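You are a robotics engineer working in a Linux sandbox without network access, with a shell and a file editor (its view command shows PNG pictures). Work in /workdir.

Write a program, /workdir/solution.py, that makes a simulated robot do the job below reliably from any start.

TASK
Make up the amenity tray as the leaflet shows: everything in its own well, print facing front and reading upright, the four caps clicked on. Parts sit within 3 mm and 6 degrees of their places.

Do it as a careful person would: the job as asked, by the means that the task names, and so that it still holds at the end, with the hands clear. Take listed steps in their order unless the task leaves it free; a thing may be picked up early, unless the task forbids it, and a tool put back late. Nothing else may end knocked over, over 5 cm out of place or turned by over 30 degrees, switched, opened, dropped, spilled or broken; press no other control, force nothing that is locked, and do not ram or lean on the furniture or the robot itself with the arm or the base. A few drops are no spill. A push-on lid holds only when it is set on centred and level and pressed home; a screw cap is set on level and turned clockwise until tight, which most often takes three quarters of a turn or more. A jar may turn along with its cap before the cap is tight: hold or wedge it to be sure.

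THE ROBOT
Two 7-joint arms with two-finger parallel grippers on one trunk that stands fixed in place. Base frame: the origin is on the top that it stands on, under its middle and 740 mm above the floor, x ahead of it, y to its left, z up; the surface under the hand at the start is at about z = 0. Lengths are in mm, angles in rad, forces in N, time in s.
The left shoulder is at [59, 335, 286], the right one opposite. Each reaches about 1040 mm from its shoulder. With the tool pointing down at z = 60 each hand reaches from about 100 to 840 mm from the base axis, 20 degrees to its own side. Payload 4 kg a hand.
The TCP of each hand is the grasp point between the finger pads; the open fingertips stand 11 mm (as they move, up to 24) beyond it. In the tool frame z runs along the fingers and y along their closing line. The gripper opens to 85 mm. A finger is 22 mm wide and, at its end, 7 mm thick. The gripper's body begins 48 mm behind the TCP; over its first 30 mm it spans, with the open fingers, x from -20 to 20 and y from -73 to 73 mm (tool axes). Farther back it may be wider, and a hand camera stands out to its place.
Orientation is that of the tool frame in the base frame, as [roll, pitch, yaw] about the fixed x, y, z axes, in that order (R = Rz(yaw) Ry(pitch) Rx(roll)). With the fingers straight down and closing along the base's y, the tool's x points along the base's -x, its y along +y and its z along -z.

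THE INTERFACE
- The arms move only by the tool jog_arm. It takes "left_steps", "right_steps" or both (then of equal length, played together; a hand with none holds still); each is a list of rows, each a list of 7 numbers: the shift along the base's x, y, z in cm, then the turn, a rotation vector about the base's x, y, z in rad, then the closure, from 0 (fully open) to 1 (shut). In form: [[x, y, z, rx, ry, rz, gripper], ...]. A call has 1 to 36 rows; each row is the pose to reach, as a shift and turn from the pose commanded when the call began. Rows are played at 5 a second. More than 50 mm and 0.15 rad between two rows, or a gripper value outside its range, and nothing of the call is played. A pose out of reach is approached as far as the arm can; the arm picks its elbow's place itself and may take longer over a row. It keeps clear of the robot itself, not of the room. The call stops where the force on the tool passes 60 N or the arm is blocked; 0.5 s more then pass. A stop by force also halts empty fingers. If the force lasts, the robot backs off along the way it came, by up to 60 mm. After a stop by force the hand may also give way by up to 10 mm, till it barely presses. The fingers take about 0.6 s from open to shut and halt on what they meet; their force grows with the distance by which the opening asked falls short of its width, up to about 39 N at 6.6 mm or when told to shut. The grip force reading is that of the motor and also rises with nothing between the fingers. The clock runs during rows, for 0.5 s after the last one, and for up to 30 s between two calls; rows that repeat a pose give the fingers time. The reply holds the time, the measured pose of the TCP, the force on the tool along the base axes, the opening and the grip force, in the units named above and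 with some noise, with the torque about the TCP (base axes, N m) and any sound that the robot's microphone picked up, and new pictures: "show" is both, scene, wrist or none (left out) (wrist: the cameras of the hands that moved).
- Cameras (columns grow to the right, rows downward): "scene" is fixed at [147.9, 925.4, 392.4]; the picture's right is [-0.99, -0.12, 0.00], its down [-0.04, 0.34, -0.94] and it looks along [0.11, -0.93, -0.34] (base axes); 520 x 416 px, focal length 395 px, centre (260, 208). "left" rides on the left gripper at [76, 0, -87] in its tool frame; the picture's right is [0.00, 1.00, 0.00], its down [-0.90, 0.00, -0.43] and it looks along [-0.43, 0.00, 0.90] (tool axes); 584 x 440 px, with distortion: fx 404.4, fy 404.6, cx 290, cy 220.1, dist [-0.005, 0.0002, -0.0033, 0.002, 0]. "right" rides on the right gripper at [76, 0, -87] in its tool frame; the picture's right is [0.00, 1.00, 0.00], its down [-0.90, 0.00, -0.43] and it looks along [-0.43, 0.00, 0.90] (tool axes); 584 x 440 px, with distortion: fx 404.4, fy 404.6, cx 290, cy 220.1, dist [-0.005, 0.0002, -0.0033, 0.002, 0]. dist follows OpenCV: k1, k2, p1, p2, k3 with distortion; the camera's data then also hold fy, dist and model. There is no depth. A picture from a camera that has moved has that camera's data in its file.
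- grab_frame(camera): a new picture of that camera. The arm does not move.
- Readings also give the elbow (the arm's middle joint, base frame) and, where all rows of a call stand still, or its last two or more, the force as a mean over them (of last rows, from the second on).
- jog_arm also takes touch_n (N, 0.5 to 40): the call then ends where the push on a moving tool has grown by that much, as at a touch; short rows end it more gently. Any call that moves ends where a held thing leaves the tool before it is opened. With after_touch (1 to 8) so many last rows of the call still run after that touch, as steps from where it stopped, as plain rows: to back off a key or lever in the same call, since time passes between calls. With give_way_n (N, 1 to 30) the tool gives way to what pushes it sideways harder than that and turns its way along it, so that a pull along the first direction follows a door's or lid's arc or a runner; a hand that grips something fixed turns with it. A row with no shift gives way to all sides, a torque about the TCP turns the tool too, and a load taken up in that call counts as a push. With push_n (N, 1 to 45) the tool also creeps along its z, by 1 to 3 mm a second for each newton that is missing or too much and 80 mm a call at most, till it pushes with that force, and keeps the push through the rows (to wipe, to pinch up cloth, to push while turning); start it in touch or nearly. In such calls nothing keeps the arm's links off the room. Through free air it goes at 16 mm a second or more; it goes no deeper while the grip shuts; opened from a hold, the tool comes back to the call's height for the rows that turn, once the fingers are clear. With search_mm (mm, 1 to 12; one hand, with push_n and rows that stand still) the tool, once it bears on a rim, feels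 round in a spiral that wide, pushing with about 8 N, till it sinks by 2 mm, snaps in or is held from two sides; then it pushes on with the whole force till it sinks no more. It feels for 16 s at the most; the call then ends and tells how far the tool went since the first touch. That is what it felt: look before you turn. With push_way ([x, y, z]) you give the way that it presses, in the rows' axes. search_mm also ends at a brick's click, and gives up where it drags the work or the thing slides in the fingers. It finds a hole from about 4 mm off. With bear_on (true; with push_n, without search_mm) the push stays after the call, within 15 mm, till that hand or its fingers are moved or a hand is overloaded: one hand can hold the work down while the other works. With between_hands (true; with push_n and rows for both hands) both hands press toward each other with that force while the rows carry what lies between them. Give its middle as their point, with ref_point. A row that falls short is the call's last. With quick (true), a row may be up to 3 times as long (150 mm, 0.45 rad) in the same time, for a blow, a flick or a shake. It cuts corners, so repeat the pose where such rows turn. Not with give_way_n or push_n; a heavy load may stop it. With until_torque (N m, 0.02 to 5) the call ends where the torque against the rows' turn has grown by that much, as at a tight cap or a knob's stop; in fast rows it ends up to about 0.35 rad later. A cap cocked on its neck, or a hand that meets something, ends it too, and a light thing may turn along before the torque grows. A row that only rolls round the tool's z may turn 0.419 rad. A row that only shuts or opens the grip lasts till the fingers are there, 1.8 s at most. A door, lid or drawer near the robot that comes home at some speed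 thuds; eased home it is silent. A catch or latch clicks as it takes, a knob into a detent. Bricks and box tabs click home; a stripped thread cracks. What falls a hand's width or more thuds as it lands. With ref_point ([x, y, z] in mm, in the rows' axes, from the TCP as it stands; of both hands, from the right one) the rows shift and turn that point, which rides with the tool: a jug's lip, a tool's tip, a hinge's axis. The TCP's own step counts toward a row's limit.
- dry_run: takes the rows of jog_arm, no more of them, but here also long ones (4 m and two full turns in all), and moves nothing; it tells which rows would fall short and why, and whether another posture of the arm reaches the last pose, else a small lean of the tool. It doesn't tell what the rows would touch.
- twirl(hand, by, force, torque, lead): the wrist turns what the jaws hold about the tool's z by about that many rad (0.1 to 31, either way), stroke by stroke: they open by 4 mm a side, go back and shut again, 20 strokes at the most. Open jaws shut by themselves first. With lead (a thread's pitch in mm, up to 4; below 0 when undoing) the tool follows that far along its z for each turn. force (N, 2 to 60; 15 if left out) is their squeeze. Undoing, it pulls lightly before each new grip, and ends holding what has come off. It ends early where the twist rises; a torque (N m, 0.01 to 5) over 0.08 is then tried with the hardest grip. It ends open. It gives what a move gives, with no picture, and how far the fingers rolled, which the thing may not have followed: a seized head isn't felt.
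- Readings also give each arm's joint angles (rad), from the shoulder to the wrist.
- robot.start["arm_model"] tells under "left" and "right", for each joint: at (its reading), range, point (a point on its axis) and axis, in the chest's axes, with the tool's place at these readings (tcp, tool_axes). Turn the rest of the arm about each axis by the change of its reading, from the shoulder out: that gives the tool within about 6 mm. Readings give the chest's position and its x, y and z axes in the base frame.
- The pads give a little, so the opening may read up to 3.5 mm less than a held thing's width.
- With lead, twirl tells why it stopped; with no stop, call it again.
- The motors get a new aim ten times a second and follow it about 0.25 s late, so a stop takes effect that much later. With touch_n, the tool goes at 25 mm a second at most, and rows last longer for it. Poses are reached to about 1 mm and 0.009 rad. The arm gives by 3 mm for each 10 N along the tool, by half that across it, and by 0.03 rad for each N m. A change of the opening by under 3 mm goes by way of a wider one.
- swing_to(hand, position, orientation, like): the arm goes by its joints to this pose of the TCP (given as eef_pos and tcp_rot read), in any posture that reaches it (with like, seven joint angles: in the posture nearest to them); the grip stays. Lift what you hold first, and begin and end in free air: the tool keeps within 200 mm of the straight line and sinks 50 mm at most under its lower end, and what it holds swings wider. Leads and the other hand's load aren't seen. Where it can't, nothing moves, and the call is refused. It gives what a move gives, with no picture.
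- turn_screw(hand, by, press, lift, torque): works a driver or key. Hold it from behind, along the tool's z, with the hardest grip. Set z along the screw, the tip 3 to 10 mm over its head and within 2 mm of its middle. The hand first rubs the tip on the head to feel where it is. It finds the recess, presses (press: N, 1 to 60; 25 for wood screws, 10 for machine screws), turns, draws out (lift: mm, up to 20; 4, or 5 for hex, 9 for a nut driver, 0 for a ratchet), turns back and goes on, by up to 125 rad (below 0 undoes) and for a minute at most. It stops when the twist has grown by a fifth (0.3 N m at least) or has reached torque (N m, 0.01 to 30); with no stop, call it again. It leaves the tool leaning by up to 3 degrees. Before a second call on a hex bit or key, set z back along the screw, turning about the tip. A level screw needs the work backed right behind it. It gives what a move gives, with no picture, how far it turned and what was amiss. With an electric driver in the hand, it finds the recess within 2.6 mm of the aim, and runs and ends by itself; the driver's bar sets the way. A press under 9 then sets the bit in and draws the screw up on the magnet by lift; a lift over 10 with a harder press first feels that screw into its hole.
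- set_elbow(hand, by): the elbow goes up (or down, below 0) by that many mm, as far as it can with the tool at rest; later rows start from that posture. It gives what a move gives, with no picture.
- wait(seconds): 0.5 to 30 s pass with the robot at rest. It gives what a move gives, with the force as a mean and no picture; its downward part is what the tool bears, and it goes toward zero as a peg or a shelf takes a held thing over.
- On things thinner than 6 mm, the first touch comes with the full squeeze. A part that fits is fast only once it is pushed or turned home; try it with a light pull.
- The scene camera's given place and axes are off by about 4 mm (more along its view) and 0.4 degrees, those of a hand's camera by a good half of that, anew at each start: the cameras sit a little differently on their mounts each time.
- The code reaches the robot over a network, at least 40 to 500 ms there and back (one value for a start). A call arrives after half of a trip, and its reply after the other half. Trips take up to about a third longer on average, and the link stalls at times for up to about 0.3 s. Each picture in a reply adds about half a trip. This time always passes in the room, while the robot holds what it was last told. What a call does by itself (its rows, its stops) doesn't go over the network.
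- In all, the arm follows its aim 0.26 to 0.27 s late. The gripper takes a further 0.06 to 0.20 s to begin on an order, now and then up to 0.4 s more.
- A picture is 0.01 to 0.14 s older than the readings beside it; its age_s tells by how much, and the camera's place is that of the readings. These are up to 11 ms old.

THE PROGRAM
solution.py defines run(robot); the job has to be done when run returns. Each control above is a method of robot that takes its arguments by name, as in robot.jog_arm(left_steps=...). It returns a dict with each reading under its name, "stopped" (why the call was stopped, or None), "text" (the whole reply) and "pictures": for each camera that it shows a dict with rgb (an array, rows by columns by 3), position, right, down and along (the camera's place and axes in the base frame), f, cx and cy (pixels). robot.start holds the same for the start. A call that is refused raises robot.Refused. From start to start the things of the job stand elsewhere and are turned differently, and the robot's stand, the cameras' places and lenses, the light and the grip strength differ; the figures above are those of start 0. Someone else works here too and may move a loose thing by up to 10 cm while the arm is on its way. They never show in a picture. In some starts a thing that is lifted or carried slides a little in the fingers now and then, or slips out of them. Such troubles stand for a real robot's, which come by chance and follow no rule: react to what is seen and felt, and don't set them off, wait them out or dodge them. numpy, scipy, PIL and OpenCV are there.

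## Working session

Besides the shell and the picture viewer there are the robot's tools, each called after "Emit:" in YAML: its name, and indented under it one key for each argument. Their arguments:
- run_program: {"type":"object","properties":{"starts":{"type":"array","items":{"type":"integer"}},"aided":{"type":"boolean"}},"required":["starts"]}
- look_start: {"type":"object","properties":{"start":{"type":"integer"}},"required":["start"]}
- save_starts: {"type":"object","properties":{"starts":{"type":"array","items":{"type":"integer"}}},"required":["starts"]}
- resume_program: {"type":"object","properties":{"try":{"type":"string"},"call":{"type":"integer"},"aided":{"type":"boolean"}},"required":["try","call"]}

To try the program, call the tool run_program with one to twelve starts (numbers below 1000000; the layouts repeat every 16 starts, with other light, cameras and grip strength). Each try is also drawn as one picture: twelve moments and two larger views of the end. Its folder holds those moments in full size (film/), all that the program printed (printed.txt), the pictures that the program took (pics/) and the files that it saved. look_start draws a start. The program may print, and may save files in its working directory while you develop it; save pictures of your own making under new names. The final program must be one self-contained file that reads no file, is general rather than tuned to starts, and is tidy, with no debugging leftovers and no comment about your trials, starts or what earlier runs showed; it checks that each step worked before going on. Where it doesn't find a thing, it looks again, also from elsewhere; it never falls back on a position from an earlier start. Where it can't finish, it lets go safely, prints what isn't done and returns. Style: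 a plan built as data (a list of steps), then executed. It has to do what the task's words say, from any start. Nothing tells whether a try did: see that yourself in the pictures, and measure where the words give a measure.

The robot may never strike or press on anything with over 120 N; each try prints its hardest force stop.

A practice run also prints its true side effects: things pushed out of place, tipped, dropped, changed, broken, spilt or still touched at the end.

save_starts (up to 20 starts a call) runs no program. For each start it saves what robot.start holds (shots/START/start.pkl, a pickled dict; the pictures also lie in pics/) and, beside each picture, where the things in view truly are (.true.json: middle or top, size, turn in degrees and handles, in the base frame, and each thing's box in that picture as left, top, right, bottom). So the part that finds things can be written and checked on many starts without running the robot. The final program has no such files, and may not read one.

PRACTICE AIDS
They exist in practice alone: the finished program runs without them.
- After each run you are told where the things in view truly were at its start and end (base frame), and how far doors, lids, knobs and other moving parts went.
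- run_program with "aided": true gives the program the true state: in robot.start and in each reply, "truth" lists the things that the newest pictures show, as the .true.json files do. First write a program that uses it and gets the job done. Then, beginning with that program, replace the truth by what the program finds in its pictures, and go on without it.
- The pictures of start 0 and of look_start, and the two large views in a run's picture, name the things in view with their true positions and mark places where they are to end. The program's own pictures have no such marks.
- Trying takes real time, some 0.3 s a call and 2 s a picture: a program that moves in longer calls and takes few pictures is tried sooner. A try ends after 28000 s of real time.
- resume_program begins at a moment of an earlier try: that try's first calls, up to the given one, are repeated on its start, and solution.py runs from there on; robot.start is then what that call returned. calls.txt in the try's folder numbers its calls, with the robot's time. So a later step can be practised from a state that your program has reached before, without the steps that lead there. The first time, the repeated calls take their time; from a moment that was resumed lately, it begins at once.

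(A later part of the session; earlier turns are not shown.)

```bash
cd /workdir && ls . src runs && cat src/a_head.py src/b_things.py
```

```text
.:
cam0.py
dev_common.py
e1.py
e2.py
e3.py
e4.py
e5.py
lib0.py
logs.py
mont.py
off.py
pics
runs
shots
solution.py
src
start0
v

runs:
002_start2
003_start2
004_start2
005_start2
006_start2
007_start0
007_start10
007_start12
007_start15
007_start7

src:
a_head.py
b_things.py
c_view.py
d_fit.py
e_find.py
f_arm.py
g_plan.py
"""Make up the amenity tray as the leaflet shows.

The hand cameras are calibrated on the tray, the parts are found by colour and
fitted by their edges, and each one is then picked up, measured in the hand, set
into its well and checked. Lengths are in mm, angles in rad, poses are 4 x 4.
"""
import itertools
from dataclasses import dataclass, field
from functools import cached_property, lru_cache

import cv2
import numpy as np
from scipy import ndimage
from scipy.optimize import least_squares
from scipy.spatial.transform import Rotation

# ------------------------------------------------------------------ geometry

X, Y, Z = np.eye(3)
DOWN = np.diag([-1.0, 1.0, -1.0, 1.0])


class Trouble(Exception):
    """A step did not work; the message says what was seen or felt."""


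def make_pose(axes, place):
    pose = np.eye(4)
    pose[:3, :3], pose[:3, 3] = axes, place
    return pose


def shift(x=0.0, y=0.0, z=0.0):
    return make_pose(np.eye(3), (x, y, z))


def turn(vector):
    return make_pose(cv2.Rodrigues(np.asarray(vector, float))[0], 0.0)


def nudge(six):
    """The pose given by three shifts and a rotation vector."""
    return shift(*six[:3]) @ turn(six[3:])


def standing(x, y, yaw, z=0.0):
    return shift(x, y, z) @ turn(Z * yaw)


def inverse(pose):
    return make_pose(pose[:3, :3].T, -pose[:3, 3] @ pose[:3, :3])


def carry(pose, points):
    """Points of a frame (or of a stack of frames) in the frame above it."""
    return points @ np.swapaxes(pose[..., :3, :3], -1, -2) + (
        pose[:3, 3] if pose.ndim == 2 else pose[..., None, :3, 3])


def turn_vector(pose):
    return Rotation.from_matrix(pose[:3, :3]).as_rotvec()


def yaw_of(pose):
    """The turn about the vertical that is left when the lean is taken out."""
    return np.arctan2(pose[1, 0] - pose[0, 1], pose[0, 0] + pose[1, 1])


def lean_of(pose):
    return np.arccos(np.clip(pose[2, 2], -1.0, 1.0))


def wrap(angle):
    return (angle + np.pi) % (2 * np.pi) - np.pi


def length(vectors):
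    return np.linalg.norm(vectors, axis=-1)


def unit(vectors):
    return vectors / np.maximum(length(vectors), 1e-9)[..., None]


def compass(count):
    """So many level unit vectors, evenly spread."""
    angles = np.arange(count) * 2 * np.pi / count
    return np.c_[np.cos(angles), np.sin(angles), np.zeros(count)]


@dataclass
class Solid:
    """A box about its middle; its upright edges may be rounded, up to a cylinder."""
    pose: np.ndarray
    half: tuple
    radius: float = 0.0

    def moved(self, pose):
        return Solid(pose @ self.pose, self.half, self.radius)

    def distance(self, points):
        out = np.abs((points - self.pose[:3, 3]) @ self.pose[:3, :3]) - self.half
        a, b, up = out[..., 0] + self.radius, out[..., 1] + self.radius, out[..., 2]
        side = np.hypot(np.maximum(a, 0), np.maximum(b, 0)) + np.minimum(np.maximum(a, b), 0) - self.radius
        return np.hypot(np.maximum(side, 0), np.maximum(up, 0)) + np.minimum(np.maximum(side, up), 0)


def cylinder(radius, low, high, x=0.0, y=0.0):
    return Solid(shift(x, y, (low + high) / 2), (radius, radius, (high - low) / 2), radius)


def block(width, depth, height):
    return Solid(shift(z=height / 2), (width / 2, depth / 2, height / 2))


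def clearance(points, radii, solids, enough=40.0):
    """The narrowest gap between balls and solids, as far as it is under `enough`."""
    flat = points.reshape(-1, 3)
    low, high = flat.min(0), flat.max(0)
    gap = enough
    for solid in solids:
        middle = solid.pose[:3, 3]
        if length(middle - np.clip(middle, low, high)) - length(np.array(solid.half)) - np.max(radii) < gap:
            gap = min(gap, np.min(solid.distance(points) - radii))
    return gap


def outline(x, y, z, width, depth=None, spacing=4.0):
    """Points and tangents round a level rectangle, or round a circle if it has no depth."""
    if depth is None:
        out = compass(int(np.pi * width / spacing))
        return out * width / 2 + (x, y, z), np.cross(Z, out)
    corners = np.array([(-1, -1, 0), (1, -1, 0), (1, 1, 0), (-1, 1, 0)]) * (width / 2, depth / 2, 0) + (x, y, z)
    return joined(segment(a, b, spacing) for a, b in zip(corners, np.roll(corners, -1, 0)))


def segment(a, b, spacing):
    count = max(int(length(b - a) / spacing) - 1, 1)
    return np.linspace(a, b, count + 2)[1:-1], np.tile(unit(b - a), (count, 1))


def joined(pieces):
    return tuple(np.concatenate(column) for column in zip(*pieces))


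# ------------------------------------------------------------------ the hand

FULL_OPENING = 85.0


def fingertip(opening):
    """How far the fingertips stand beyond the TCP; they swing on a 57.5 mm link."""
    return np.sqrt(57.5 ** 2 - (opening / 2 - 5.7) ** 2) - 33.2


@lru_cache(maxsize=None)
def hand_balls(opening):
    """The hand as balls in the tool frame: middles and radii."""
    pad, tip = opening / 2, fingertip(opening)
    half = [(x, pad + out, tip - back, 0.0) for x in (-11, -4, 4, 11)
            for out, back in ((0, 0), (7, 0), (0, 12), (0, 24), (13.5, 7), (13.5, 17), (13.5, 28), (13.5, 38))]
    for x in (-9, 9):
        half += [(x * 1.3, pad + 9, tip - 47, 9), (x, 0, -61, 13), (x, 18, -64, 13), (x, 38, -75, 13)]
        half += [(x, y, z, 9) for y, z in np.linspace((pad + 25, tip - 52), (64, -78), 4)]
    half += [(58, 28, -152, 25)]
    middle = [(83, 0, -100, 27), (-38, 0, -102, 30), (58, 0, -152, 25), (0, 0, -110, 42), (0, 0, -140, 44)]
    middle += [(0, 0, z, 52) for z in range(-175, -330, -35)]
    balls = np.vstack([half, np.array(half) * (1, -1, 1, 1), middle])
    return balls[:, :3], balls[:, 3]


def finger_solids(opening):
    """What the fingers hide from the hand's own camera, in the tool frame."""
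    pad, tip = opening / 2, fingertip(opening)
    return [solid for side in (-1, 1) for solid in (
        Solid(shift(0, side * (pad + 7), tip - 19), (12.5, 8.5, 20.5)),
        Solid(shift(0, side * (pad + 17), tip - 58), (21, 19, 21)))]


# ------------------------------------------------------------------ the things

TRAY_TOP, WELL_FLOOR = 18.0, 6.0
TABLE = Solid(shift(300, 0, -50), (1000, 1500, 50))
LEAFLET_SOLIDS = [Solid(turn(X * -0.524) @ shift(z=153), (216, 6, 159)), block(425, 193, 6).moved(shift(y=96)),
                  block(425, 20, 170).moved(shift(y=115))]
CARD_BLOCK = block(80, 32, 14)
WELLS = [*((x, 58, 31.7) for x in (-170, -124, -78, -32)), (20, 66, 57.3, 3.5), (85, 50, 57.7), (157, 50, 57.7),
         (-100, -12, 171.7, 25.7), (-100, -64, 171.7, 25.7), (55, -42, 57.8, 77.8),
         (150, -18, 53.7, 21.7), (150, -68, 53.7, 21.7)]  # x, y, then diameter or width and depth
TRAY_EDGES = joined(outline(x, y, TRAY_TOP, *size) for x, y, *size in [(0, 0, 400, 190), *WELLS])
TRAY = block(400, 190, TRAY_TOP)


class Shape:
    """A surface through level rings (half width, half depth, corner radius, height), kept as its edges."""

    def __init__(self, rings, spacing=3.0):
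        wide, deep, radius, _ = np.max(rings, 0)
        arc = np.linspace(0, np.pi / 2, int(radius / 2) + 4 if radius else 1)
        grid = np.array([[(sx * (w - r) + r * np.cos(a), sy * (d - r) + r * np.sin(a), z)
                          for i, (sx, sy) in enumerate(((1, 1), (-1, 1), (-1, -1), (1, -1)))
                          for a in (arc[:-1] if radius == wide else arc) + i * np.pi / 2] for w, d, r, z in rings])
        onward = np.roll(grid, -1, 1)
        sides = unit(np.cross((onward - grid)[:-1], grid[1:] - grid[:-1]))
        faces = np.concatenate([[np.tile(-Z, (grid.shape[1], 1))], sides, [np.tile(Z, (grid.shape[1], 1))]])
        edges = [(grid[i, j], onward[i, j], faces[i + 1, j], faces[i, j]) for i, j in np.ndindex(grid.shape[:2])]
        edges += [(grid[i, j], grid[i + 1, j], sides[i, j - 1], sides[i, j]) for i, j in np.ndindex(sides.shape[:2])]
        self.points, self.tangents, self.left, self.right = joined(
            np.broadcast_arrays(*segment(a, b, spacing), left, right) for a, b, left, right in edges)
        self.sharp = np.sum(self.left * self.right, 1) < 0.55
        self.vertices = grid.reshape(-1, 3)
        self.size = np.array([2 * wide, 2 * deep, grid[..., 2].max()])
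        self.middle = Z * self.size[2] / 2
        self.round = radius == wide

    def edges(self, eye):
        """Points and tangents of the edges seen from a place in its frame, and which of them are its outline."""
        left, right = (np.sum(face * (eye - self.points), 1) > 0 for face in (self.left, self.right))
        keep = (left != right) | (self.sharp & left)
        return self.points[keep], (self.tangents * np.where(left, -1, 1)[:, None])[keep], (left != right)[keep]


def turned_shape(*profile):
    return Shape([(radius, radius, radius, height) for radius, height in profile])


def box_shape(width, depth, height):
    return Shape([(width / 2, depth / 2, 0, 0), (width / 2, depth / 2, 0, height)], spacing=min(3, depth / 3))


@dataclass(eq=False)
class Kind:
    """What parts of one sort share. Their frame has its origin under the middle, the print facing -y."""
    shape: Shape
    solids: list
    pinches: list  # closing direction, width, reluctance
    heights: tuple  # where it may be pinched, best first
    bite: float  # how far the fingertips go past that point
    turns: int = 1  # in how many turns it fits its place
    sink: float = TRAY_TOP - WELL_FLOOR  # how deep it goes into or over what takes it
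    aside: float = 0.0  # the pinch is so far off the middle, to keep one end in the camera's view

    @cached_property
    def holds(self):
        """Ways to hold it: reluctance, width, and the tool's poses in its frame that are alike."""
        holds = []
        for (across, width, cost), (rank, height), lean in itertools.product(
                self.pinches, enumerate(self.heights), np.radians(range(-60, 61, 15))):
            along = carry(turn(across * lean), -Z)
            tool = make_pose(np.c_[np.cross(across, along), across, along],
                             Z * height + np.cross(Z, across) * self.aside + along * (self.bite - fingertip(width)))
            points, radii = hand_balls(width)
            if clearance(carry(tool, points[radii > 0]), radii[radii > 0], self.solids) > 1:
                alike = [turn(Z * 2 * np.pi * i / self.turns) @ tool for i in range(self.turns)]
                holds.append((cost + rank + 8 * abs(lean), width, alike))
        return sorted(holds, key=lambda hold: hold[0])


BOTTLE = Kind(turned_shape((14.3, 0), (15, 1), (15, 54), (7.6, 62), (7.9, 70.5), (7, 72)),
              [cylinder(15, 0, 57), cylinder(8, 57, 72)],
              [(way, 30, 1 + way[0]) for way in compass(24)], (40, 47), 10)
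CAP = Kind(turned_shape((11.4, 0), (11.4, 15)), [cylinder(11.5, 0, 15)], [(X, 23, 0)], (6.5, 9.5, 12), 4, turns=24, sink=10)
CARD = Kind(box_shape(56, 3, 70), [block(56, 3, 70)], [(Y, 3, 0), (-Y, 3, 0)], (50, 60), 10)
GLASS = Kind(turned_shape((27.8, 0), (27.8, 85)), [cylinder(28, 0, 85)], [(X, 56, 0)], (68, 76), 12, turns=24)
KIT = Kind(box_shape(170, 24, 26), [block(170, 24, 26)], [(Y, 24, 0), (-Y, 24, 0)], (17.5, 20.5, 23), 3, aside=15)
DISH = Kind(Shape([(28, 38, 3, 0), (28, 38, 3, 25.5)]), [block(56, 76, 26)], [(X, 56, 0), (Y, 76, 4)], (17.5, 20.5, 23), 3, turns=2)
SOAP = Kind(Shape([(19, 29, 1, 0), (21, 31, 3, 2), (21, 31, 3, 20), (19, 29, 1, 22)]), [block(42, 62, 22)],
            [(X, 42, 0), (Y, 62, 1)], (12, 15, 18, 21), 3, turns=2, sink=8)
BOX = Kind(box_shape(52, 20, 56), [block(52, 20, 56)], [(Y, 20, 0), (-Y, 20, 0), (X, 52, 1.5), (-X, 52, 1.5)], (40, 46, 51), 8)


@dataclass(eq=False)
class Part:
    """A step of the plan, and what is known of its part so far."""
    name: str
    kind: Kind
    colour: str
    place: np.ndarray  # its pose on the tray
    rests_on: str = "tray"
    pose: np.ndarray = None
    seen_in: "View" = None
    print_seen: bool = False
    placed: bool = False

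    @property
    def middle(self):
        return carry(self.pose, self.kind.shape.middle)

    @property
    def solids(self):
        return [] if self.pose is None else [solid.moved(self.pose) for solid in self.kind.solids]


def make_plan():
    """The leaflet's steps in their order."""
    bottles = [("shampoo", "orange", -170), ("conditioner", "cream", -124),
               ("bath gel", "green", -78), ("body lotion", "pink", -32)]
    return [
        *(Part(name, BOTTLE, colour, shift(x, 58, WELL_FLOOR)) for name, colour, x in bottles),
        *(Part(f"cap of the {name}", CAP, "black", shift(x, 58, WELL_FLOOR + 62), name) for name, _, x in bottles),
        Part("welcome card", CARD, "red", shift(20, 66, WELL_FLOOR)),
        Part("left glass", GLASS, "glass", shift(85, 50, WELL_FLOOR)),
        Part("right glass", GLASS, "glass", shift(157, 50, WELL_FLOOR)),
        Part("blue dental kit", KIT, "blue", shift(-100, -12, WELL_FLOOR)),
        Part("white dental kit", KIT, "white", shift(-100, -64, WELL_FLOOR)),
        Part("soap dish", DISH, "white", shift(55, -42, WELL_FLOOR)),
        Part("yellow soap", SOAP, "yellow", shift(55, -42, WELL_FLOOR + 18), "soap dish"),
        Part("shower cap box", BOX, "teal", shift(150, -18, WELL_FLOOR)),
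        Part("cotton pads box", BOX, "purple", shift(150, -68, WELL_FLOOR)),
    ]
```

```bash
cd /workdir && cat src/c_view.py src/d_fit.py src/e_find.py
```

```text
# ------------------------------------------------------------------ pictures

# Colours as the logarithms of red and of blue over green, with white at zero.
TINTS = {
    "table": [(-0.125, -0.055), (-0.19, -0.07)], "neutral": [(0, 0.01)], "cream": [(0.025, -0.11)],
    "wood": [(0.12, -0.07), (0.24, -0.16)], "block": [(0.33, -0.46)],
    "orange": [(0.43, -0.62), (0.5, -0.9)], "green": [(-0.3, -0.25), (-0.5, -0.38)], "pink": [(0.3, 0.02)],
    "red": [(0.85, -0.08)], "blue": [(-0.3, 0.3)], "yellow": [(0.1, -0.52)], "teal": [(-0.52, 0)], "purple": [(0.18, 0.31)],
}


class View:
    """A picture of a hand's camera, with the hand's state when it was taken."""

    def __init__(self, arm):
        picture = arm.reply["pictures"][arm.side]
        self.arm, self.tool, self.opening = arm, arm.pose, arm.read("width")
        self.rgb = np.asarray(picture["rgb"], np.float32)
        axes = Rotation.from_matrix(np.c_[picture["right"], picture["down"], picture["along"]]).as_matrix()
        self.given = make_pose(axes, picture["position"])
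        self.focal = np.array([picture["f"], picture.get("fy", picture["f"])])
        self.centre = np.array([picture["cx"], picture["cy"]])
        self.distortion = picture.get("dist", np.zeros(5))
        self.size = np.array(self.rgb.shape[1::-1])
        self.fingers = [solid.moved(self.tool) for solid in finger_solids(self.opening)]

    @property
    def pose(self):
        return self.given @ self.arm.lens_fix

    @property
    def eye(self):
        return self.pose[:3, 3]

    @cached_property
    def logs(self):
        """Each pixel's tint as the camera gives it, and the logarithm of its brightness."""
        logs = np.log(cv2.GaussianBlur(self.rgb, (0, 0), 0.7) + 10)
        return logs[..., ::2] - logs[..., 1:2], logs.mean(2)

    @cached_property
    def colours(self):
        """For each colour's name, where the picture has it."""
        tint, light = self.logs
        red, blue = (tint[..., i] - np.float32(self.arm.colour_cast[i]) for i in (0, 1))
        nearest = np.argmin([np.min([(red - r) ** 2 + (blue - b) ** 2 for r, b in tints], 0) for tints in TINTS.values()], 0)
        found = {name: nearest == i for i, name in enumerate(TINTS)}
        light = light - (np.median(light[found["table"]]) if found["table"].mean() > 0.05 else 5.1)
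        plain = found["neutral"] | found["cream"]
        found["black"] = (plain | found["table"]) & (light < -0.75) | found["neutral"] & (light < -0.25)
        found["white"] = found["neutral"] & (light > -0.45)
        found["paper"] = plain & (light > -0.2)
        found["table"] &= light > -0.75
        return {name: mask.astype(np.float32) for name, mask in found.items()}

    @cached_property
    def open_field(self):
        """Where the picture shows neither the fingers nor its own border."""
        mask = np.zeros(self.size[::-1], np.float32)
        mask[2:-2, 2:-2] = 1
        for solid in self.fingers:
            corners = np.array(list(itertools.product((-1, 1), repeat=3))) * solid.half
            fill_hull(mask, self.project(carry(solid.pose, corners)), 0)
        return mask

    def project(self, points):
        local = carry(inverse(self.pose), points)
        depth = np.maximum(local[..., 2], 0.3 * length(local[..., :2]) + 1e-6)
        x, y = local[..., 0] / depth, local[..., 1] / depth
        k1, k2, p1, p2, k3 = self.distortion
        r = x * x + y * y
        gain = 1 + r * (k1 + r * (k2 + r * k3))
        return np.stack([x * gain + 2 * p1 * x * y + p2 * (r + 2 * x * x),
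                         y * gain + 2 * p2 * x * y + p1 * (r + 2 * y * y)], -1) * self.focal + self.centre

    def on_level(self, pixels, height):
        """Where the rays of these pixels meet a level plane (without the slight distortion)."""
        flat = (np.asarray(pixels) - self.centre) / self.focal
        rays = np.concatenate([flat, np.ones_like(flat[..., :1])], -1) @ self.pose[:3, :3].T
        return self.eye + rays * (height - self.eye[2]) / np.minimum(rays[..., 2:], -0.05)

    def sees(self, points, solids=(), border=3):
        pixels = self.project(points)
        inside = np.all((pixels > border) & (pixels < self.size - 1 - border), -1)
        return inside & in_sight(self.eye, points, [*self.fingers, *solids])


def in_sight(eye, points, solids):
    """Which points no solid hides from the eye."""
    free = np.ones(points.shape[:-1], bool)
    for solid in solids:
        start = carry(inverse(solid.pose), eye)
        ray = carry(inverse(solid.pose), points) - start + 1e-9
        ends = (np.multiply.outer((-1, 1), solid.half) - start) / ray[..., None, :]
        enter, leave = ends.min(-2).max(-1), ends.max(-2).min(-1)
        if solid.radius:
            a, b = np.sum(ray[..., :2] ** 2, -1), ray[..., :2] @ start[:2]
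            root = np.sqrt(np.maximum(b * b - a * (start[:2] @ start[:2] - solid.radius ** 2), 0))
            enter, leave = np.maximum(enter, (-b - root) / a), np.minimum(leave, (root - b) / a)
        free &= np.maximum(enter, 0) >= np.minimum(leave, 1 - 0.5 / length(ray))
    return free


def fill_hull(mask, pixels, value=1):
    cv2.fillConvexPoly(mask, cv2.convexHull(np.round(pixels * 8).astype(np.int32)), value, shift=3)
    return mask


def colour_cast(views):
    """How far a camera's tints are off, told by the commonest pale green in its pictures: the table's."""
    tints = np.concatenate([view.logs[0][view.logs[1] > 4.2][::7] for view in views])
    tints = tints[(tints.sum(1) < -0.12) & (tints.sum(1) > -0.3)]
    middle = np.median(tints, 0)
    for _ in range(5):
        middle = np.median(tints[length(tints - middle) < np.percentile(length(tints - middle), 50)], 0)
    return middle - TINTS["table"][0]


def sample(image, pixels):
    """The image's values at pixels of any shape."""
    flat = pixels.reshape(-1, 2).astype(np.float32)
    padded = np.resize(flat, (len(flat) // 1024 + 1, 1024, 2))
    values = cv2.remap(image, padded, None, cv2.INTER_LINEAR, borderMode=cv2.BORDER_REPLICATE)
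    return values.reshape(-1, *image.shape[2:])[:len(flat)].reshape(pixels.shape[:-1] + image.shape[2:])


# ------------------------------------------------------------------ fitting edges

PROFILE_STEP = 0.5


class Crossings:
    """Short lines through a picture, across the places where a model's edges should be."""

    def __init__(self, view, pose, points, tangents, reach):
        self.view, self.points = view, points
        self.pixels = view.project(carry(pose, points))
        along = unit(view.project(carry(pose, points + 0.1 * tangents)) - self.pixels)
        self.normals = np.c_[along[:, 1], -along[:, 0]]
        self.offsets = np.arange(-np.ceil(reach) - 1, np.ceil(reach) + 1.1, PROFILE_STEP)
        self.lines = self.pixels[:, None] + self.offsets[:, None] * self.normals[:, None]
        colours = np.mean([sample(view.rgb, self.lines + along[:, None] * side) for side in (-1, 0, 1)], 0)
        self.strength = length(ndimage.gaussian_filter1d(colours, 1.3, axis=1, order=1, mode="nearest")) / PROFILE_STEP

    def moved(self, pose):
        """How far along its line each edge lies at this pose, in pixels."""
        return np.sum((self.view.project(carry(pose, self.points)) - self.pixels) * self.normals, -1)

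    def found(self, spread, contrast=8.0):
        """The offset of the best edge near the middle of each line, and a weight for it."""
        before, here, after = self.strength[:, :-2], self.strength[:, 1:-1], self.strength[:, 2:]
        peaks = here * (here >= before) * (here > after)
        at = np.arange(len(peaks)), np.argmax(np.sqrt(peaks) * np.exp(-0.5 * (self.offsets[1:-1] / spread) ** 2), 1)
        between = 0.5 * (before[at] - after[at]) / np.minimum(before[at] - 2 * here[at] + after[at], -1e-6)
        return self.offsets[1:-1][at[1]] + np.clip(between, -1, 1) * PROFILE_STEP, np.clip(peaks[at] / contrast - 0.3, 0, 1)


def tray_crossings(view, tray, solids, reach):
    points, tangents = TRAY_EDGES
    seen = view.sees(carry(tray, points), solids, reach + 2)
    return Crossings(view, tray, points[seen], tangents[seen], reach)


def fit_tray(views, tray, solids, calibrate=False):
    """The tray's pose from its edges and, if asked, the camera's true place on the hand."""
    arm = views[0].arm
    for reach in (8, 4, 2):
        sets = [tray_crossings(view, tray, solids, reach) for view in views]
        edges = [crossings.found(0.7 * reach) for crossings in sets]
        fix = np.r_[arm.lens_fix[:3, 3], turn_vector(arm.lens_fix)]

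        def misfit(numbers):
            if calibrate:
                arm.lens_fix = nudge(numbers[3:])
            pose = tray @ standing(*numbers[:3])
            return np.concatenate([(c.moved(pose) - offset) * weight for c, (offset, weight) in zip(sets, edges)])

        best = least_squares(misfit, np.r_[0, 0, 0, fix if calibrate else []], loss="cauchy", f_scale=0.2 * reach, x_scale="jac")
        misfit(best.x)
        tray = tray @ standing(*best.x[:3])
    weight = np.concatenate([weight for _, weight in edges])
    return tray, np.mean((np.abs(best.fun) < 1) & (weight > 0.3))


def fit_part(view, part, pose, frame, spread, solids):
    """A part's pose by its edges, and the share of its outline that is found there.

    It may be off the given pose by about `spread`: three shifts and three turns in `frame`.
    """
    spread = np.asarray(spread, float)
    basis = np.diag(spread)[spread > 0]
    contrast = 2.5 if part.kind is GLASS else 5.0
    scatter = np.random.default_rng(0).normal(size=(1500, len(basis)))
    scatter[0] = 0

    def pose_at(numbers):
        return frame @ nudge(numbers @ basis) @ inverse(frame) @ pose

    def cross(numbers, reach):
        now = pose_at(numbers)
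        points, tangents, is_outline = part.kind.shape.edges(carry(inverse(now), view.eye))
        seen = view.sees(carry(now, points), solids)
        crossings = Crossings(view, now, points[seen], tangents[seen], reach)
        slopes = np.array([crossings.moved(pose_at(numbers + 0.01 * way)) * 100 for way in np.eye(len(basis))])
        return crossings, slopes, is_outline[seen]

    numbers = np.zeros(len(basis))
    _, slopes, is_outline = cross(numbers, 1)
    if is_outline.sum() < 10:
        return pose, 0.0
    pixels = np.percentile(length(slopes.T), 90)
    for scale in (1.0, 0.3):
        crossings, slopes, is_outline = cross(numbers, 2.5 * scale * pixels + 2)
        merit = np.tanh(crossings.strength / (2 * contrast))
        if part.colour in view.colours:
            inside = sample(view.colours[part.colour], crossings.lines)
            merit -= is_outline[:, None] * 5 * ndimage.gaussian_filter1d(inside, 3, axis=1, order=1, mode="nearest")
        step = np.zeros(len(basis))
        for width in scale * np.array([1.0, 0.4, 0.15]):
            blurred = ndimage.gaussian_filter1d(merit, 1 + 0.25 * width * pixels, axis=1, mode="constant")
            trials = step + scatter * width
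            at = np.clip(np.round((trials @ slopes - crossings.offsets[0]) / PROFILE_STEP), 0, merit.shape[1] - 1)
            total = blurred[np.arange(len(merit)), at.astype(int)].sum(1)
            step = trials[np.argmax(total * (1 - 0.02 * length(numbers + trials) ** 2))]
        numbers = numbers + step
    for reach in (3, 2):
        crossings, slopes, is_outline = cross(numbers, reach)
        offset, weight = crossings.found(0.6 * reach, contrast)
        for _ in range(5):
            trust = weight / (1 + (offset / (0.3 * reach)) ** 2)
            step = np.linalg.solve((slopes * trust) @ slopes.T + np.eye(len(basis)), (slopes * trust) @ offset - numbers)
            numbers, offset = numbers + step, offset - step @ slopes
    return pose_at(numbers), np.sum(is_outline * weight * (np.abs(offset) < 1.2)) / max(is_outline.sum(), 15)


def fit_resting(view, part, pose, solids, slack=4.0):
    """As fit_part, for a part that can only have slid on what it rests on."""
    shape = part.kind.shape
    spin = 0 if shape.round and abs(pose[2, 2]) > 0.99 else slack / length(shape.size)
    return fit_part(view, part, pose, shift(*carry(pose, shape.middle)), (slack, slack, 0, 0, 0, spin), solids)


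# ------------------------------------------------------------------ finding things

CELL = 4.0
MAP_CELLS = np.stack(np.meshgrid(np.arange(-100, 900, CELL), np.arange(-1000, 1000, CELL), [0.0], indexing="ij"), -1)[:, :, 0]


def colour_maps(views, names, height):
    """For each cell of the map, the share of the views that show each of these colours there."""
    sums, count = np.zeros((len(names), *MAP_CELLS.shape[:2]), np.float32), 1e-3
    for view in views:
        pixels = view.project(MAP_CELLS + Z * height)
        seen = sample(view.open_field, pixels)
        sums += [sample(view.colours[name], pixels) * seen for name in names]
        count = count + seen
    return sums / count


def best_match(evidence, pattern, yaws):
    """The standing pose at which a pattern (a function of points in its frame) best matches a map."""
    steps = np.arange(-62, 63) * CELL
    patch = np.stack(np.meshgrid(steps, steps, [0.0], indexing="ij"), -1)[:, :, 0]
    matches = []
    for yaw in yaws:
        kernel = pattern(carry(turn(Z * -yaw), patch)).astype(np.float32)
        match = cv2.filter2D(evidence, -1, kernel / np.abs(kernel).sum(), borderType=cv2.BORDER_CONSTANT)
        matches.append((match.max(), *MAP_CELLS.reshape(-1, 3)[match.argmax(), :2], yaw))
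    score, *numbers = max(matches)
    return standing(*numbers), score


def find_tray(views):
    def pattern(points):
        out = TRAY.distance(points + Z * 9)
        wells = np.any([length(points[..., :2] - (x, y)) < size[0] / 2 if len(size) == 1 else
                        np.all(np.abs(points[..., :2] - (x, y)) < np.array(size) / 2, -1) for x, y, *size in WELLS], 0)
        return np.where((out < 0) & ~wells, 1, -1) * (out < 16)

    wood, table, cream = colour_maps(views, ("wood", "table", "cream"), TRAY_TOP)
    return best_match(wood - table - cream, pattern, np.radians(np.arange(0, 360, 2.5)))


def find_leaflet(views):
    """The middle of the leaflet's foot: a strip of paper with the table before it and beside it."""
    def pattern(points):
        x, y = np.abs(points[..., 0]), points[..., 1]
        return np.where((x < 210) & (y > 0), 1, -1) * (x < 230) * (y > -16) * (y < np.where(x > 190, 50, 16))

    paper, table = colour_maps(views, ("paper", "table"), 8.0)
    return best_match(paper - table, pattern, np.radians(np.arange(-130, -49, 2)))


def find_table(views):
    """The corners of the table top, as a contour in x and y."""
    green = ndimage.binary_opening(colour_maps(views, ["table"], 0.0)[0] > 0.5, iterations=3)
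    labels, _ = ndimage.label(green)
    return cv2.convexHull(MAP_CELLS[labels == np.argmax(np.bincount(labels[green]))][:, :2].astype(np.float32))


def blob_guesses(view, part, rests):
    """Poses at which the part, lying in one of these ways, would cover a patch of its colour."""
    shape = part.kind.shape
    own = cv2.morphologyEx(view.colours[part.colour] * view.open_field, cv2.MORPH_OPEN, np.ones((2, 2)))
    scale = view.focal[0] / view.eye[2]
    mask = cv2.morphologyEx(own, cv2.MORPH_CLOSE, np.ones((int(2 * scale) * 2 + 1,) * 2)).astype(np.uint8)
    for contour in cv2.findContours(mask, cv2.RETR_EXTERNAL, cv2.CHAIN_APPROX_SIMPLE)[0]:
        hull = cv2.convexHull(contour).astype(np.float32)
        area = cv2.contourArea(hull)
        if not 0.1 < area / (np.prod(np.sort(shape.size)[::2]) * scale ** 2) < 30 or area < 40:
            continue
        fits = []
        for rest in rests:
            middle = carry(rest, shape.middle)
            place = view.on_level(centroid(hull), middle[2])
            for yaw in [0] if shape.round and abs(rest[2, 2]) > 0.99 else np.radians(range(0, 360 if shape.round else 180, 6)):
                pose = standing(*place[:2], yaw) @ shift(*-middle[:2]) @ rest
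                drawn = cv2.convexHull(view.project(carry(pose, shape.vertices)).astype(np.float32))
                shared = cv2.intersectConvexConvex(drawn + centroid(hull) - centroid(drawn), hull)[0]
                pose = shift(*(place - view.on_level(centroid(drawn), middle[2]))) @ pose
                fits.append((shared / (area + cv2.contourArea(drawn) - shared), pose))
        overlap, pose = max(fits, key=lambda fit: fit[0])
        if overlap > 0.35:
            yield pose


def centroid(contour):
    moments = cv2.moments(contour)
    return np.float32([moments["m10"], moments["m01"]]) / np.float32(moments["m00"] + 1e-6)


def glass_guesses(view, height):
    """Poses at which a standing glass's faint, darker outline shows on the table."""
    radius, tall = GLASS.shape.size[0] / 2, GLASS.shape.size[2]
    light = cv2.GaussianBlur(view.logs[1], (0, 0), 1.2)
    plain = cv2.erode(view.colours["table"] * view.open_field, np.ones((5, 5)))
    slope = np.dstack(np.gradient(light)[::-1])
    slope *= (plain / np.maximum(length(slope), 0.02))[..., None]
    columns, rows = np.meshgrid(np.arange(0, view.size[0], 3), np.arange(0, view.size[1], 3))
    places = view.on_level(np.dstack([columns, rows]), height + tall / 2) - Z * tall / 2
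    score = 0
    for out in compass(24):
        rim_is_outline = (places + out * radius - view.eye) @ out > 0
        points = places + out * radius + Z * tall * rim_is_outline[..., None]
        pixels = view.project(points)
        along = unit(view.project(points + np.cross(out, Z)) - pixels)
        score = score + np.sum(sample(slope, pixels) * along[..., ::-1] * (1, -1), -1) / 24
    return [shift(*place) for place in places[(score > 0.35) & (score == ndimage.maximum_filter(score, 9))]]


def colour_fit(view, part, pose, solids):
    """The share of the part's colour inside its outline, and the share just outside."""
    shape = part.kind.shape
    points, _, is_outline = shape.edges(carry(inverse(pose), view.eye))
    rim, middle = carry(pose, points[is_outline]), carry(pose, shape.middle)
    sight = unit(middle - view.eye)
    outward = unit(rim - middle - np.outer((rim - middle) @ sight, sight))
    colour = view.colours.get(part.colour, view.colours["table"])
    shares = []
    for spots in (np.vstack([middle + (rim - middle) * t for t in (0.3, 0.55, 0.7, 0.85)]), rim + 7 * outward):
        seen = view.sees(spots, solids)
        shares.append(np.sum(sample(colour, view.project(spots)) * seen) / max(seen.sum(), 0.75 * len(spots)))
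    return shares


def sightings(view, part, solids, rests=(np.eye(4),)):
    """The poses at which a view shows a part like this one, each with a mark for how well."""
    found = []
    for guess in glass_guesses(view, 0.0) if part.kind is GLASS else blob_guesses(view, part, rests):
        corners = carry(guess, part.kind.shape.vertices)
        if view.sees(corners, solids).mean() < 0.7:
            continue
        pose, support = fit_resting(view, part, guess, solids)
        inside, outside = colour_fit(view, part, pose, solids)
        found.append((pose, support, inside, outside))
    return found
```

```bash
cd /workdir && cat src/f_arm.py src/g_plan.py
```

```text
# ------------------------------------------------------------------ the arms

UPPER_ARM, FOREARM, WRIST_TO_TCP = 421.0, 314.0, 309.5
SHOULDERS = {"left": np.array([60.0, 330.0, 286.0]), "right": np.array([60.0, -330.0, 286.0])}
ROBOT_BODY = [
    *(cylinder(52, 0, 180, x, y) for x, y, _ in SHOULDERS.values()),
    *(cylinder(72, 180, 345, x, y) for x, y, _ in SHOULDERS.values()),
    cylinder(56, 0, 100),
    Solid(shift(-10, 0, 113), (103, 38, 20)),
    cylinder(26, 0, 900).moved(shift(z=110) @ turn(Y * -0.22)),
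]


class Arm:
    """One arm: what it can reach, what it reads, and its moves along lists of poses."""

    def __init__(self, robot, side):
        self.robot, self.side = robot, side
        self.shoulder = SHOULDERS[side]
        self.outward = np.sign(self.shoulder[1])
        self.reply = robot.start
        self.aim = self.pose
        self.opening = FULL_OPENING
        self.lens_fix = np.eye(4)
        self.colour_cast = np.zeros(2)
        self.rest = standing(330, self.outward * 600, self.outward * 1.5, 300) @ DOWN

    def read(self, name):
        return self.reply[f"{self.side}_{name}"]

    @property
    def pose(self):
        return make_pose(Rotation.from_euler("xyz", self.read("tcp_rot")).as_matrix(), self.read("eef_pos"))

    def posture(self, poses):
        """With the elbow up: the wrist's distance from the shoulder, its bend and its roll."""
        along = poses[..., :3, 2]
        span = poses[..., :3, 3] - along * WRIST_TO_TCP - self.shoulder
        reach, way = length(span), unit(span)
        cosine = np.clip((UPPER_ARM ** 2 + reach ** 2 - FOREARM ** 2) / (2 * UPPER_ARM * reach), -1, 1)[..., None]
        elbow = UPPER_ARM * (way * cosine + unit(Z - way * way[..., 2:]) * np.sqrt(1 - cosine ** 2))
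        forearm = unit(span - elbow)
        local = np.einsum("...i,...ij->...j", forearm, poses[..., :3, :3])
        roll = self.outward * np.arctan2(-local[..., 1], local[..., 0])
        return reach, np.arccos(np.clip(local[..., 2], -1, 1)), roll

    def reaches(self, poses):
        reach, bend, _ = self.posture(poses)
        return (reach > 252) & (reach < 715) & (bend > 0.25) & (bend < 1.95)

    def rows(self, poses):
        closure = round(1 - self.opening / FULL_OPENING, 3)
        rows, last = [], np.zeros(3)
        for pose in poses:
            vector = turn_vector(pose @ inverse(self.aim))
            last = min((vector + unit(vector) * 2 * np.pi * k for k in (0, -1, 1)), key=lambda v: length(v - last))
            rows.append([*np.round((pose - self.aim)[:3, 3] / 10, 2).tolist(), *np.round(last, 4).tolist(), closure])
        return rows

    def could_follow(self, poses):
        sparse = poses[::-max(3, len(poses) // 30 + 1)][::-1]
        try:
            return "fall short" not in self.robot.dry_run(**{f"{self.side}_steps": self.rows(sparse)})["text"]
        except self.robot.Refused:
            return False

    def follow(self, poses, **options):
        """Play one row for each pose; the options hold for the last call. Gives why it stopped, or None."""
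        poses = list(poses)
        while poses:
            rows = self.rows(poses[:36])
            count = next((i for i, row in enumerate(rows) if length(np.array(row[3:6])) > 3.0), len(rows))
            aim, poses = poses[count - 1], poses[count:]
            self.reply = self.robot.jog_arm(**{f"{self.side}_steps": rows[:count]}, **({} if poses else options))
            strayed = length((self.pose - aim)[:3, 3]) > 3 or length(turn_vector(self.pose @ inverse(aim))) > 0.03
            self.aim = self.pose if strayed or self.reply["stopped"] else aim
            if self.reply["stopped"]:
                return self.reply["stopped"]
        return None

    def line(self, goal, step=40.0, **options):
        """Move straight to a pose near by."""
        vector, way = turn_vector(goal @ inverse(self.aim)), (goal - self.aim)[:3, 3]
        count = int(max(length(way) / step, length(vector) / 0.13)) + 1
        return self.follow([make_pose((turn(vector * t) @ self.aim)[:3, :3], self.aim[:3, 3] + way * t)
                            for t in np.arange(1, count + 1) / count], **options)

    def settle(self, goal, point, within=0.6, tries=4):
        """Correct the aim till the readings put `point` (tool frame) straight over its place at the goal."""
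        for _ in range(tries):
            miss = carry(goal, point) - carry(self.pose, point)
            twist = turn_vector(goal @ inverse(self.pose))
            if length(miss[:2]) < within and abs(miss[2]) < 1.5 and np.max(np.abs(twist)) < 0.006:
                return
            pivot = carry(self.aim, point)
            self.follow([shift(*(pivot + 0.7 * miss)) @ turn(0.7 * twist) @ shift(*-pivot) @ self.aim])

    def grip(self, opening):
        self.opening = float(np.clip(opening, 0.0, FULL_OPENING))
        self.follow([self.aim] * 2)

    def route(self, stops, winding, swung):
        """Poses through the stops, straight or swung round the shoulder, with so many extra full turns."""
        def numbers(pose):
            offset, yaw = pose[:3, 3] - self.shoulder, yaw_of(pose @ DOWN)
            bearing = np.arctan2(offset[1], offset[0]) if swung else 0.0
            lean = turn_vector(turn(Z * -bearing) @ pose @ DOWN @ turn(Z * (bearing - yaw)))
            return np.r_[carry(turn(Z * -bearing), offset), lean, bearing, yaw]

        def pose_at(n):
            return shift(*self.shoulder) @ turn(Z * n[6]) @ nudge(n[:6]) @ turn(Z * (n[7] - n[6])) @ DOWN

        knots = np.array([numbers(stop) for stop in stops])
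        first, last = knots[0, 7], knots[0, 7] + wrap(knots[-1, 7] - knots[0, 7]) + winding * 2 * np.pi
        knots[:, 7] = np.r_[first, np.linspace(first, last, len(stops) - 2), last]
        poses = []
        for a, b in zip(knots, knots[1:]):
            d = b - a
            far = length(d[:3]) + abs(d[6]) * max(a[0], b[0])
            angle = abs(d[7]) + length(d[3:6]) + abs(d[6]) * max(length(a[3:6]), length(b[3:6]))
            count = int(np.ceil(max(far / 46, angle / 0.14) - 1e-3))
            poses += [pose_at(a + d * (i + 1) / count) for i in range(count)]
        return np.array(poses or [stops[-1]])

    def roll_needed(self, poses):
        """The farthest that the last joint would have to go on this route."""
        roll = np.unwrap(self.posture(np.r_[[self.aim], poses])[2])
        roll += 2 * np.pi * np.round((self.read("joint angles")[6] - roll[0]) / (2 * np.pi))
        return max(abs(roll[-1]), np.max(np.abs(roll)) - 0.8)


# ------------------------------------------------------------------ planning moves

CRUISE = 108.0  # above everything that stands on the table or the tray
STANDOFF = 75.0
PICK_PLAY, RELEASE_PLAY = 16, 7


def looking_at(point, heading, slant, distance):
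    """The tool's pose that has the point in the free middle of the hand's picture, seen so far off the vertical."""
    return shift(*point) @ turn(Z * heading) @ turn(Y * -slant) @ shift(z=distance) @ turn(Y * 0.36) @ DOWN @ shift(-76, 0, 87)


def stance_cost(arm, tool, opening, solids, ground):
    """How awkward it is to come to this pose and to leave it again; infinite if it can't be done."""
    sweep = np.array([tool @ shift(z=-back) for back in (0, 20, 45, STANDOFF)] + [shift(z=up) @ tool for up in (30, 100)])
    points, radii = hand_balls(min(opening, FULL_OPENING))
    if not arm.reaches(sweep).all() or clearance(carry(tool, points), radii, ground) < 1.2:
        return np.inf
    gap = clearance(carry(sweep, points), radii, solids, 12.0)
    if gap < 2:
        return np.inf
    reach, bend, roll = arm.posture(tool)
    return ((12 - gap) ** 2 / 12 + 4 * max(abs(roll) - 2.7, 0) + 5 * max(0.5 - bend, 0)
            + max(reach - 620, 285 - reach, 0) / 15)


def choose_hold(arms, kind, start, goal, solids, ground):
    """The best arm, width and tool poses in the part's frame at the start and at the goal, or None."""
    best, lowest = None, np.inf
    for (cost, width, alike), arm in itertools.product(kind.holds, arms):
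        cost += max(-arm.outward * start[1, 3], 0) / 100
        chosen = []
        for pose, play in ((start, PICK_PLAY), (goal, RELEASE_PLAY)):
            if cost < lowest:
                costs = [stance_cost(arm, pose @ grasp, width + play, solids, ground)
                         + 0.1 * abs(wrap(yaw_of(pose @ grasp @ inverse(arm.aim)))) for grasp in alike]
                cost += min(costs)
                chosen.append(alike[np.argmin(costs)])
        if cost < lowest:
            best, lowest = (arm, width, *chosen), cost
    return best


def find_route(arm, goal, solids, load=()):
    """Poses that take the hand, and the corners of its load, clear of everything to the goal."""
    points, radii = hand_balls(round(max(arm.opening, arm.read("width"))))
    points, radii = np.vstack([points, *load]), np.r_[radii, np.zeros(len(load))]

    def gap(poses):
        return clearance(carry(poses, points), radii, solids, 16.0)

    def raised(pose, level, ring):
        out = (pose[:3, 3] - arm.shoulder)[:2]
        up = level - np.min(carry(pose, points)[:, 2] - radii)
        return shift(*unit(out) * max(ring - length(out), 0), max(up, 0)) @ pose

    needed = min(gap(np.array([arm.aim, goal])) - 1, 12)
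    middle = np.array([330, (arm.aim[1, 3] + goal[1, 3]) / 2])
    vias = [[], [middle], [(350, arm.aim[1, 3]), (350, goal[1, 3])]]
    for level, via, ring, swung in itertools.product((CRUISE, CRUISE + 70, 290, 380), vias, (160, 270), (False, True)):
        first, last = raised(arm.aim, level, ring), raised(goal, level, ring)
        between = [make_pose(DOWN[:3, :3], (*place, max(first[2, 3], last[2, 3]))) for place in via]
        routes = [arm.route([arm.aim, first, *between, last, goal], winding, swung) for winding in (0, -1, 1)]
        for poses in routes:
            if (arm.roll_needed(poses) < 3.3 and arm.reaches(poses[1:]).all() and gap(poses) >= needed
                    and arm.could_follow(poses)):
                return poses
    raise Trouble(f"the {arm.side} hand has no clear way")
```

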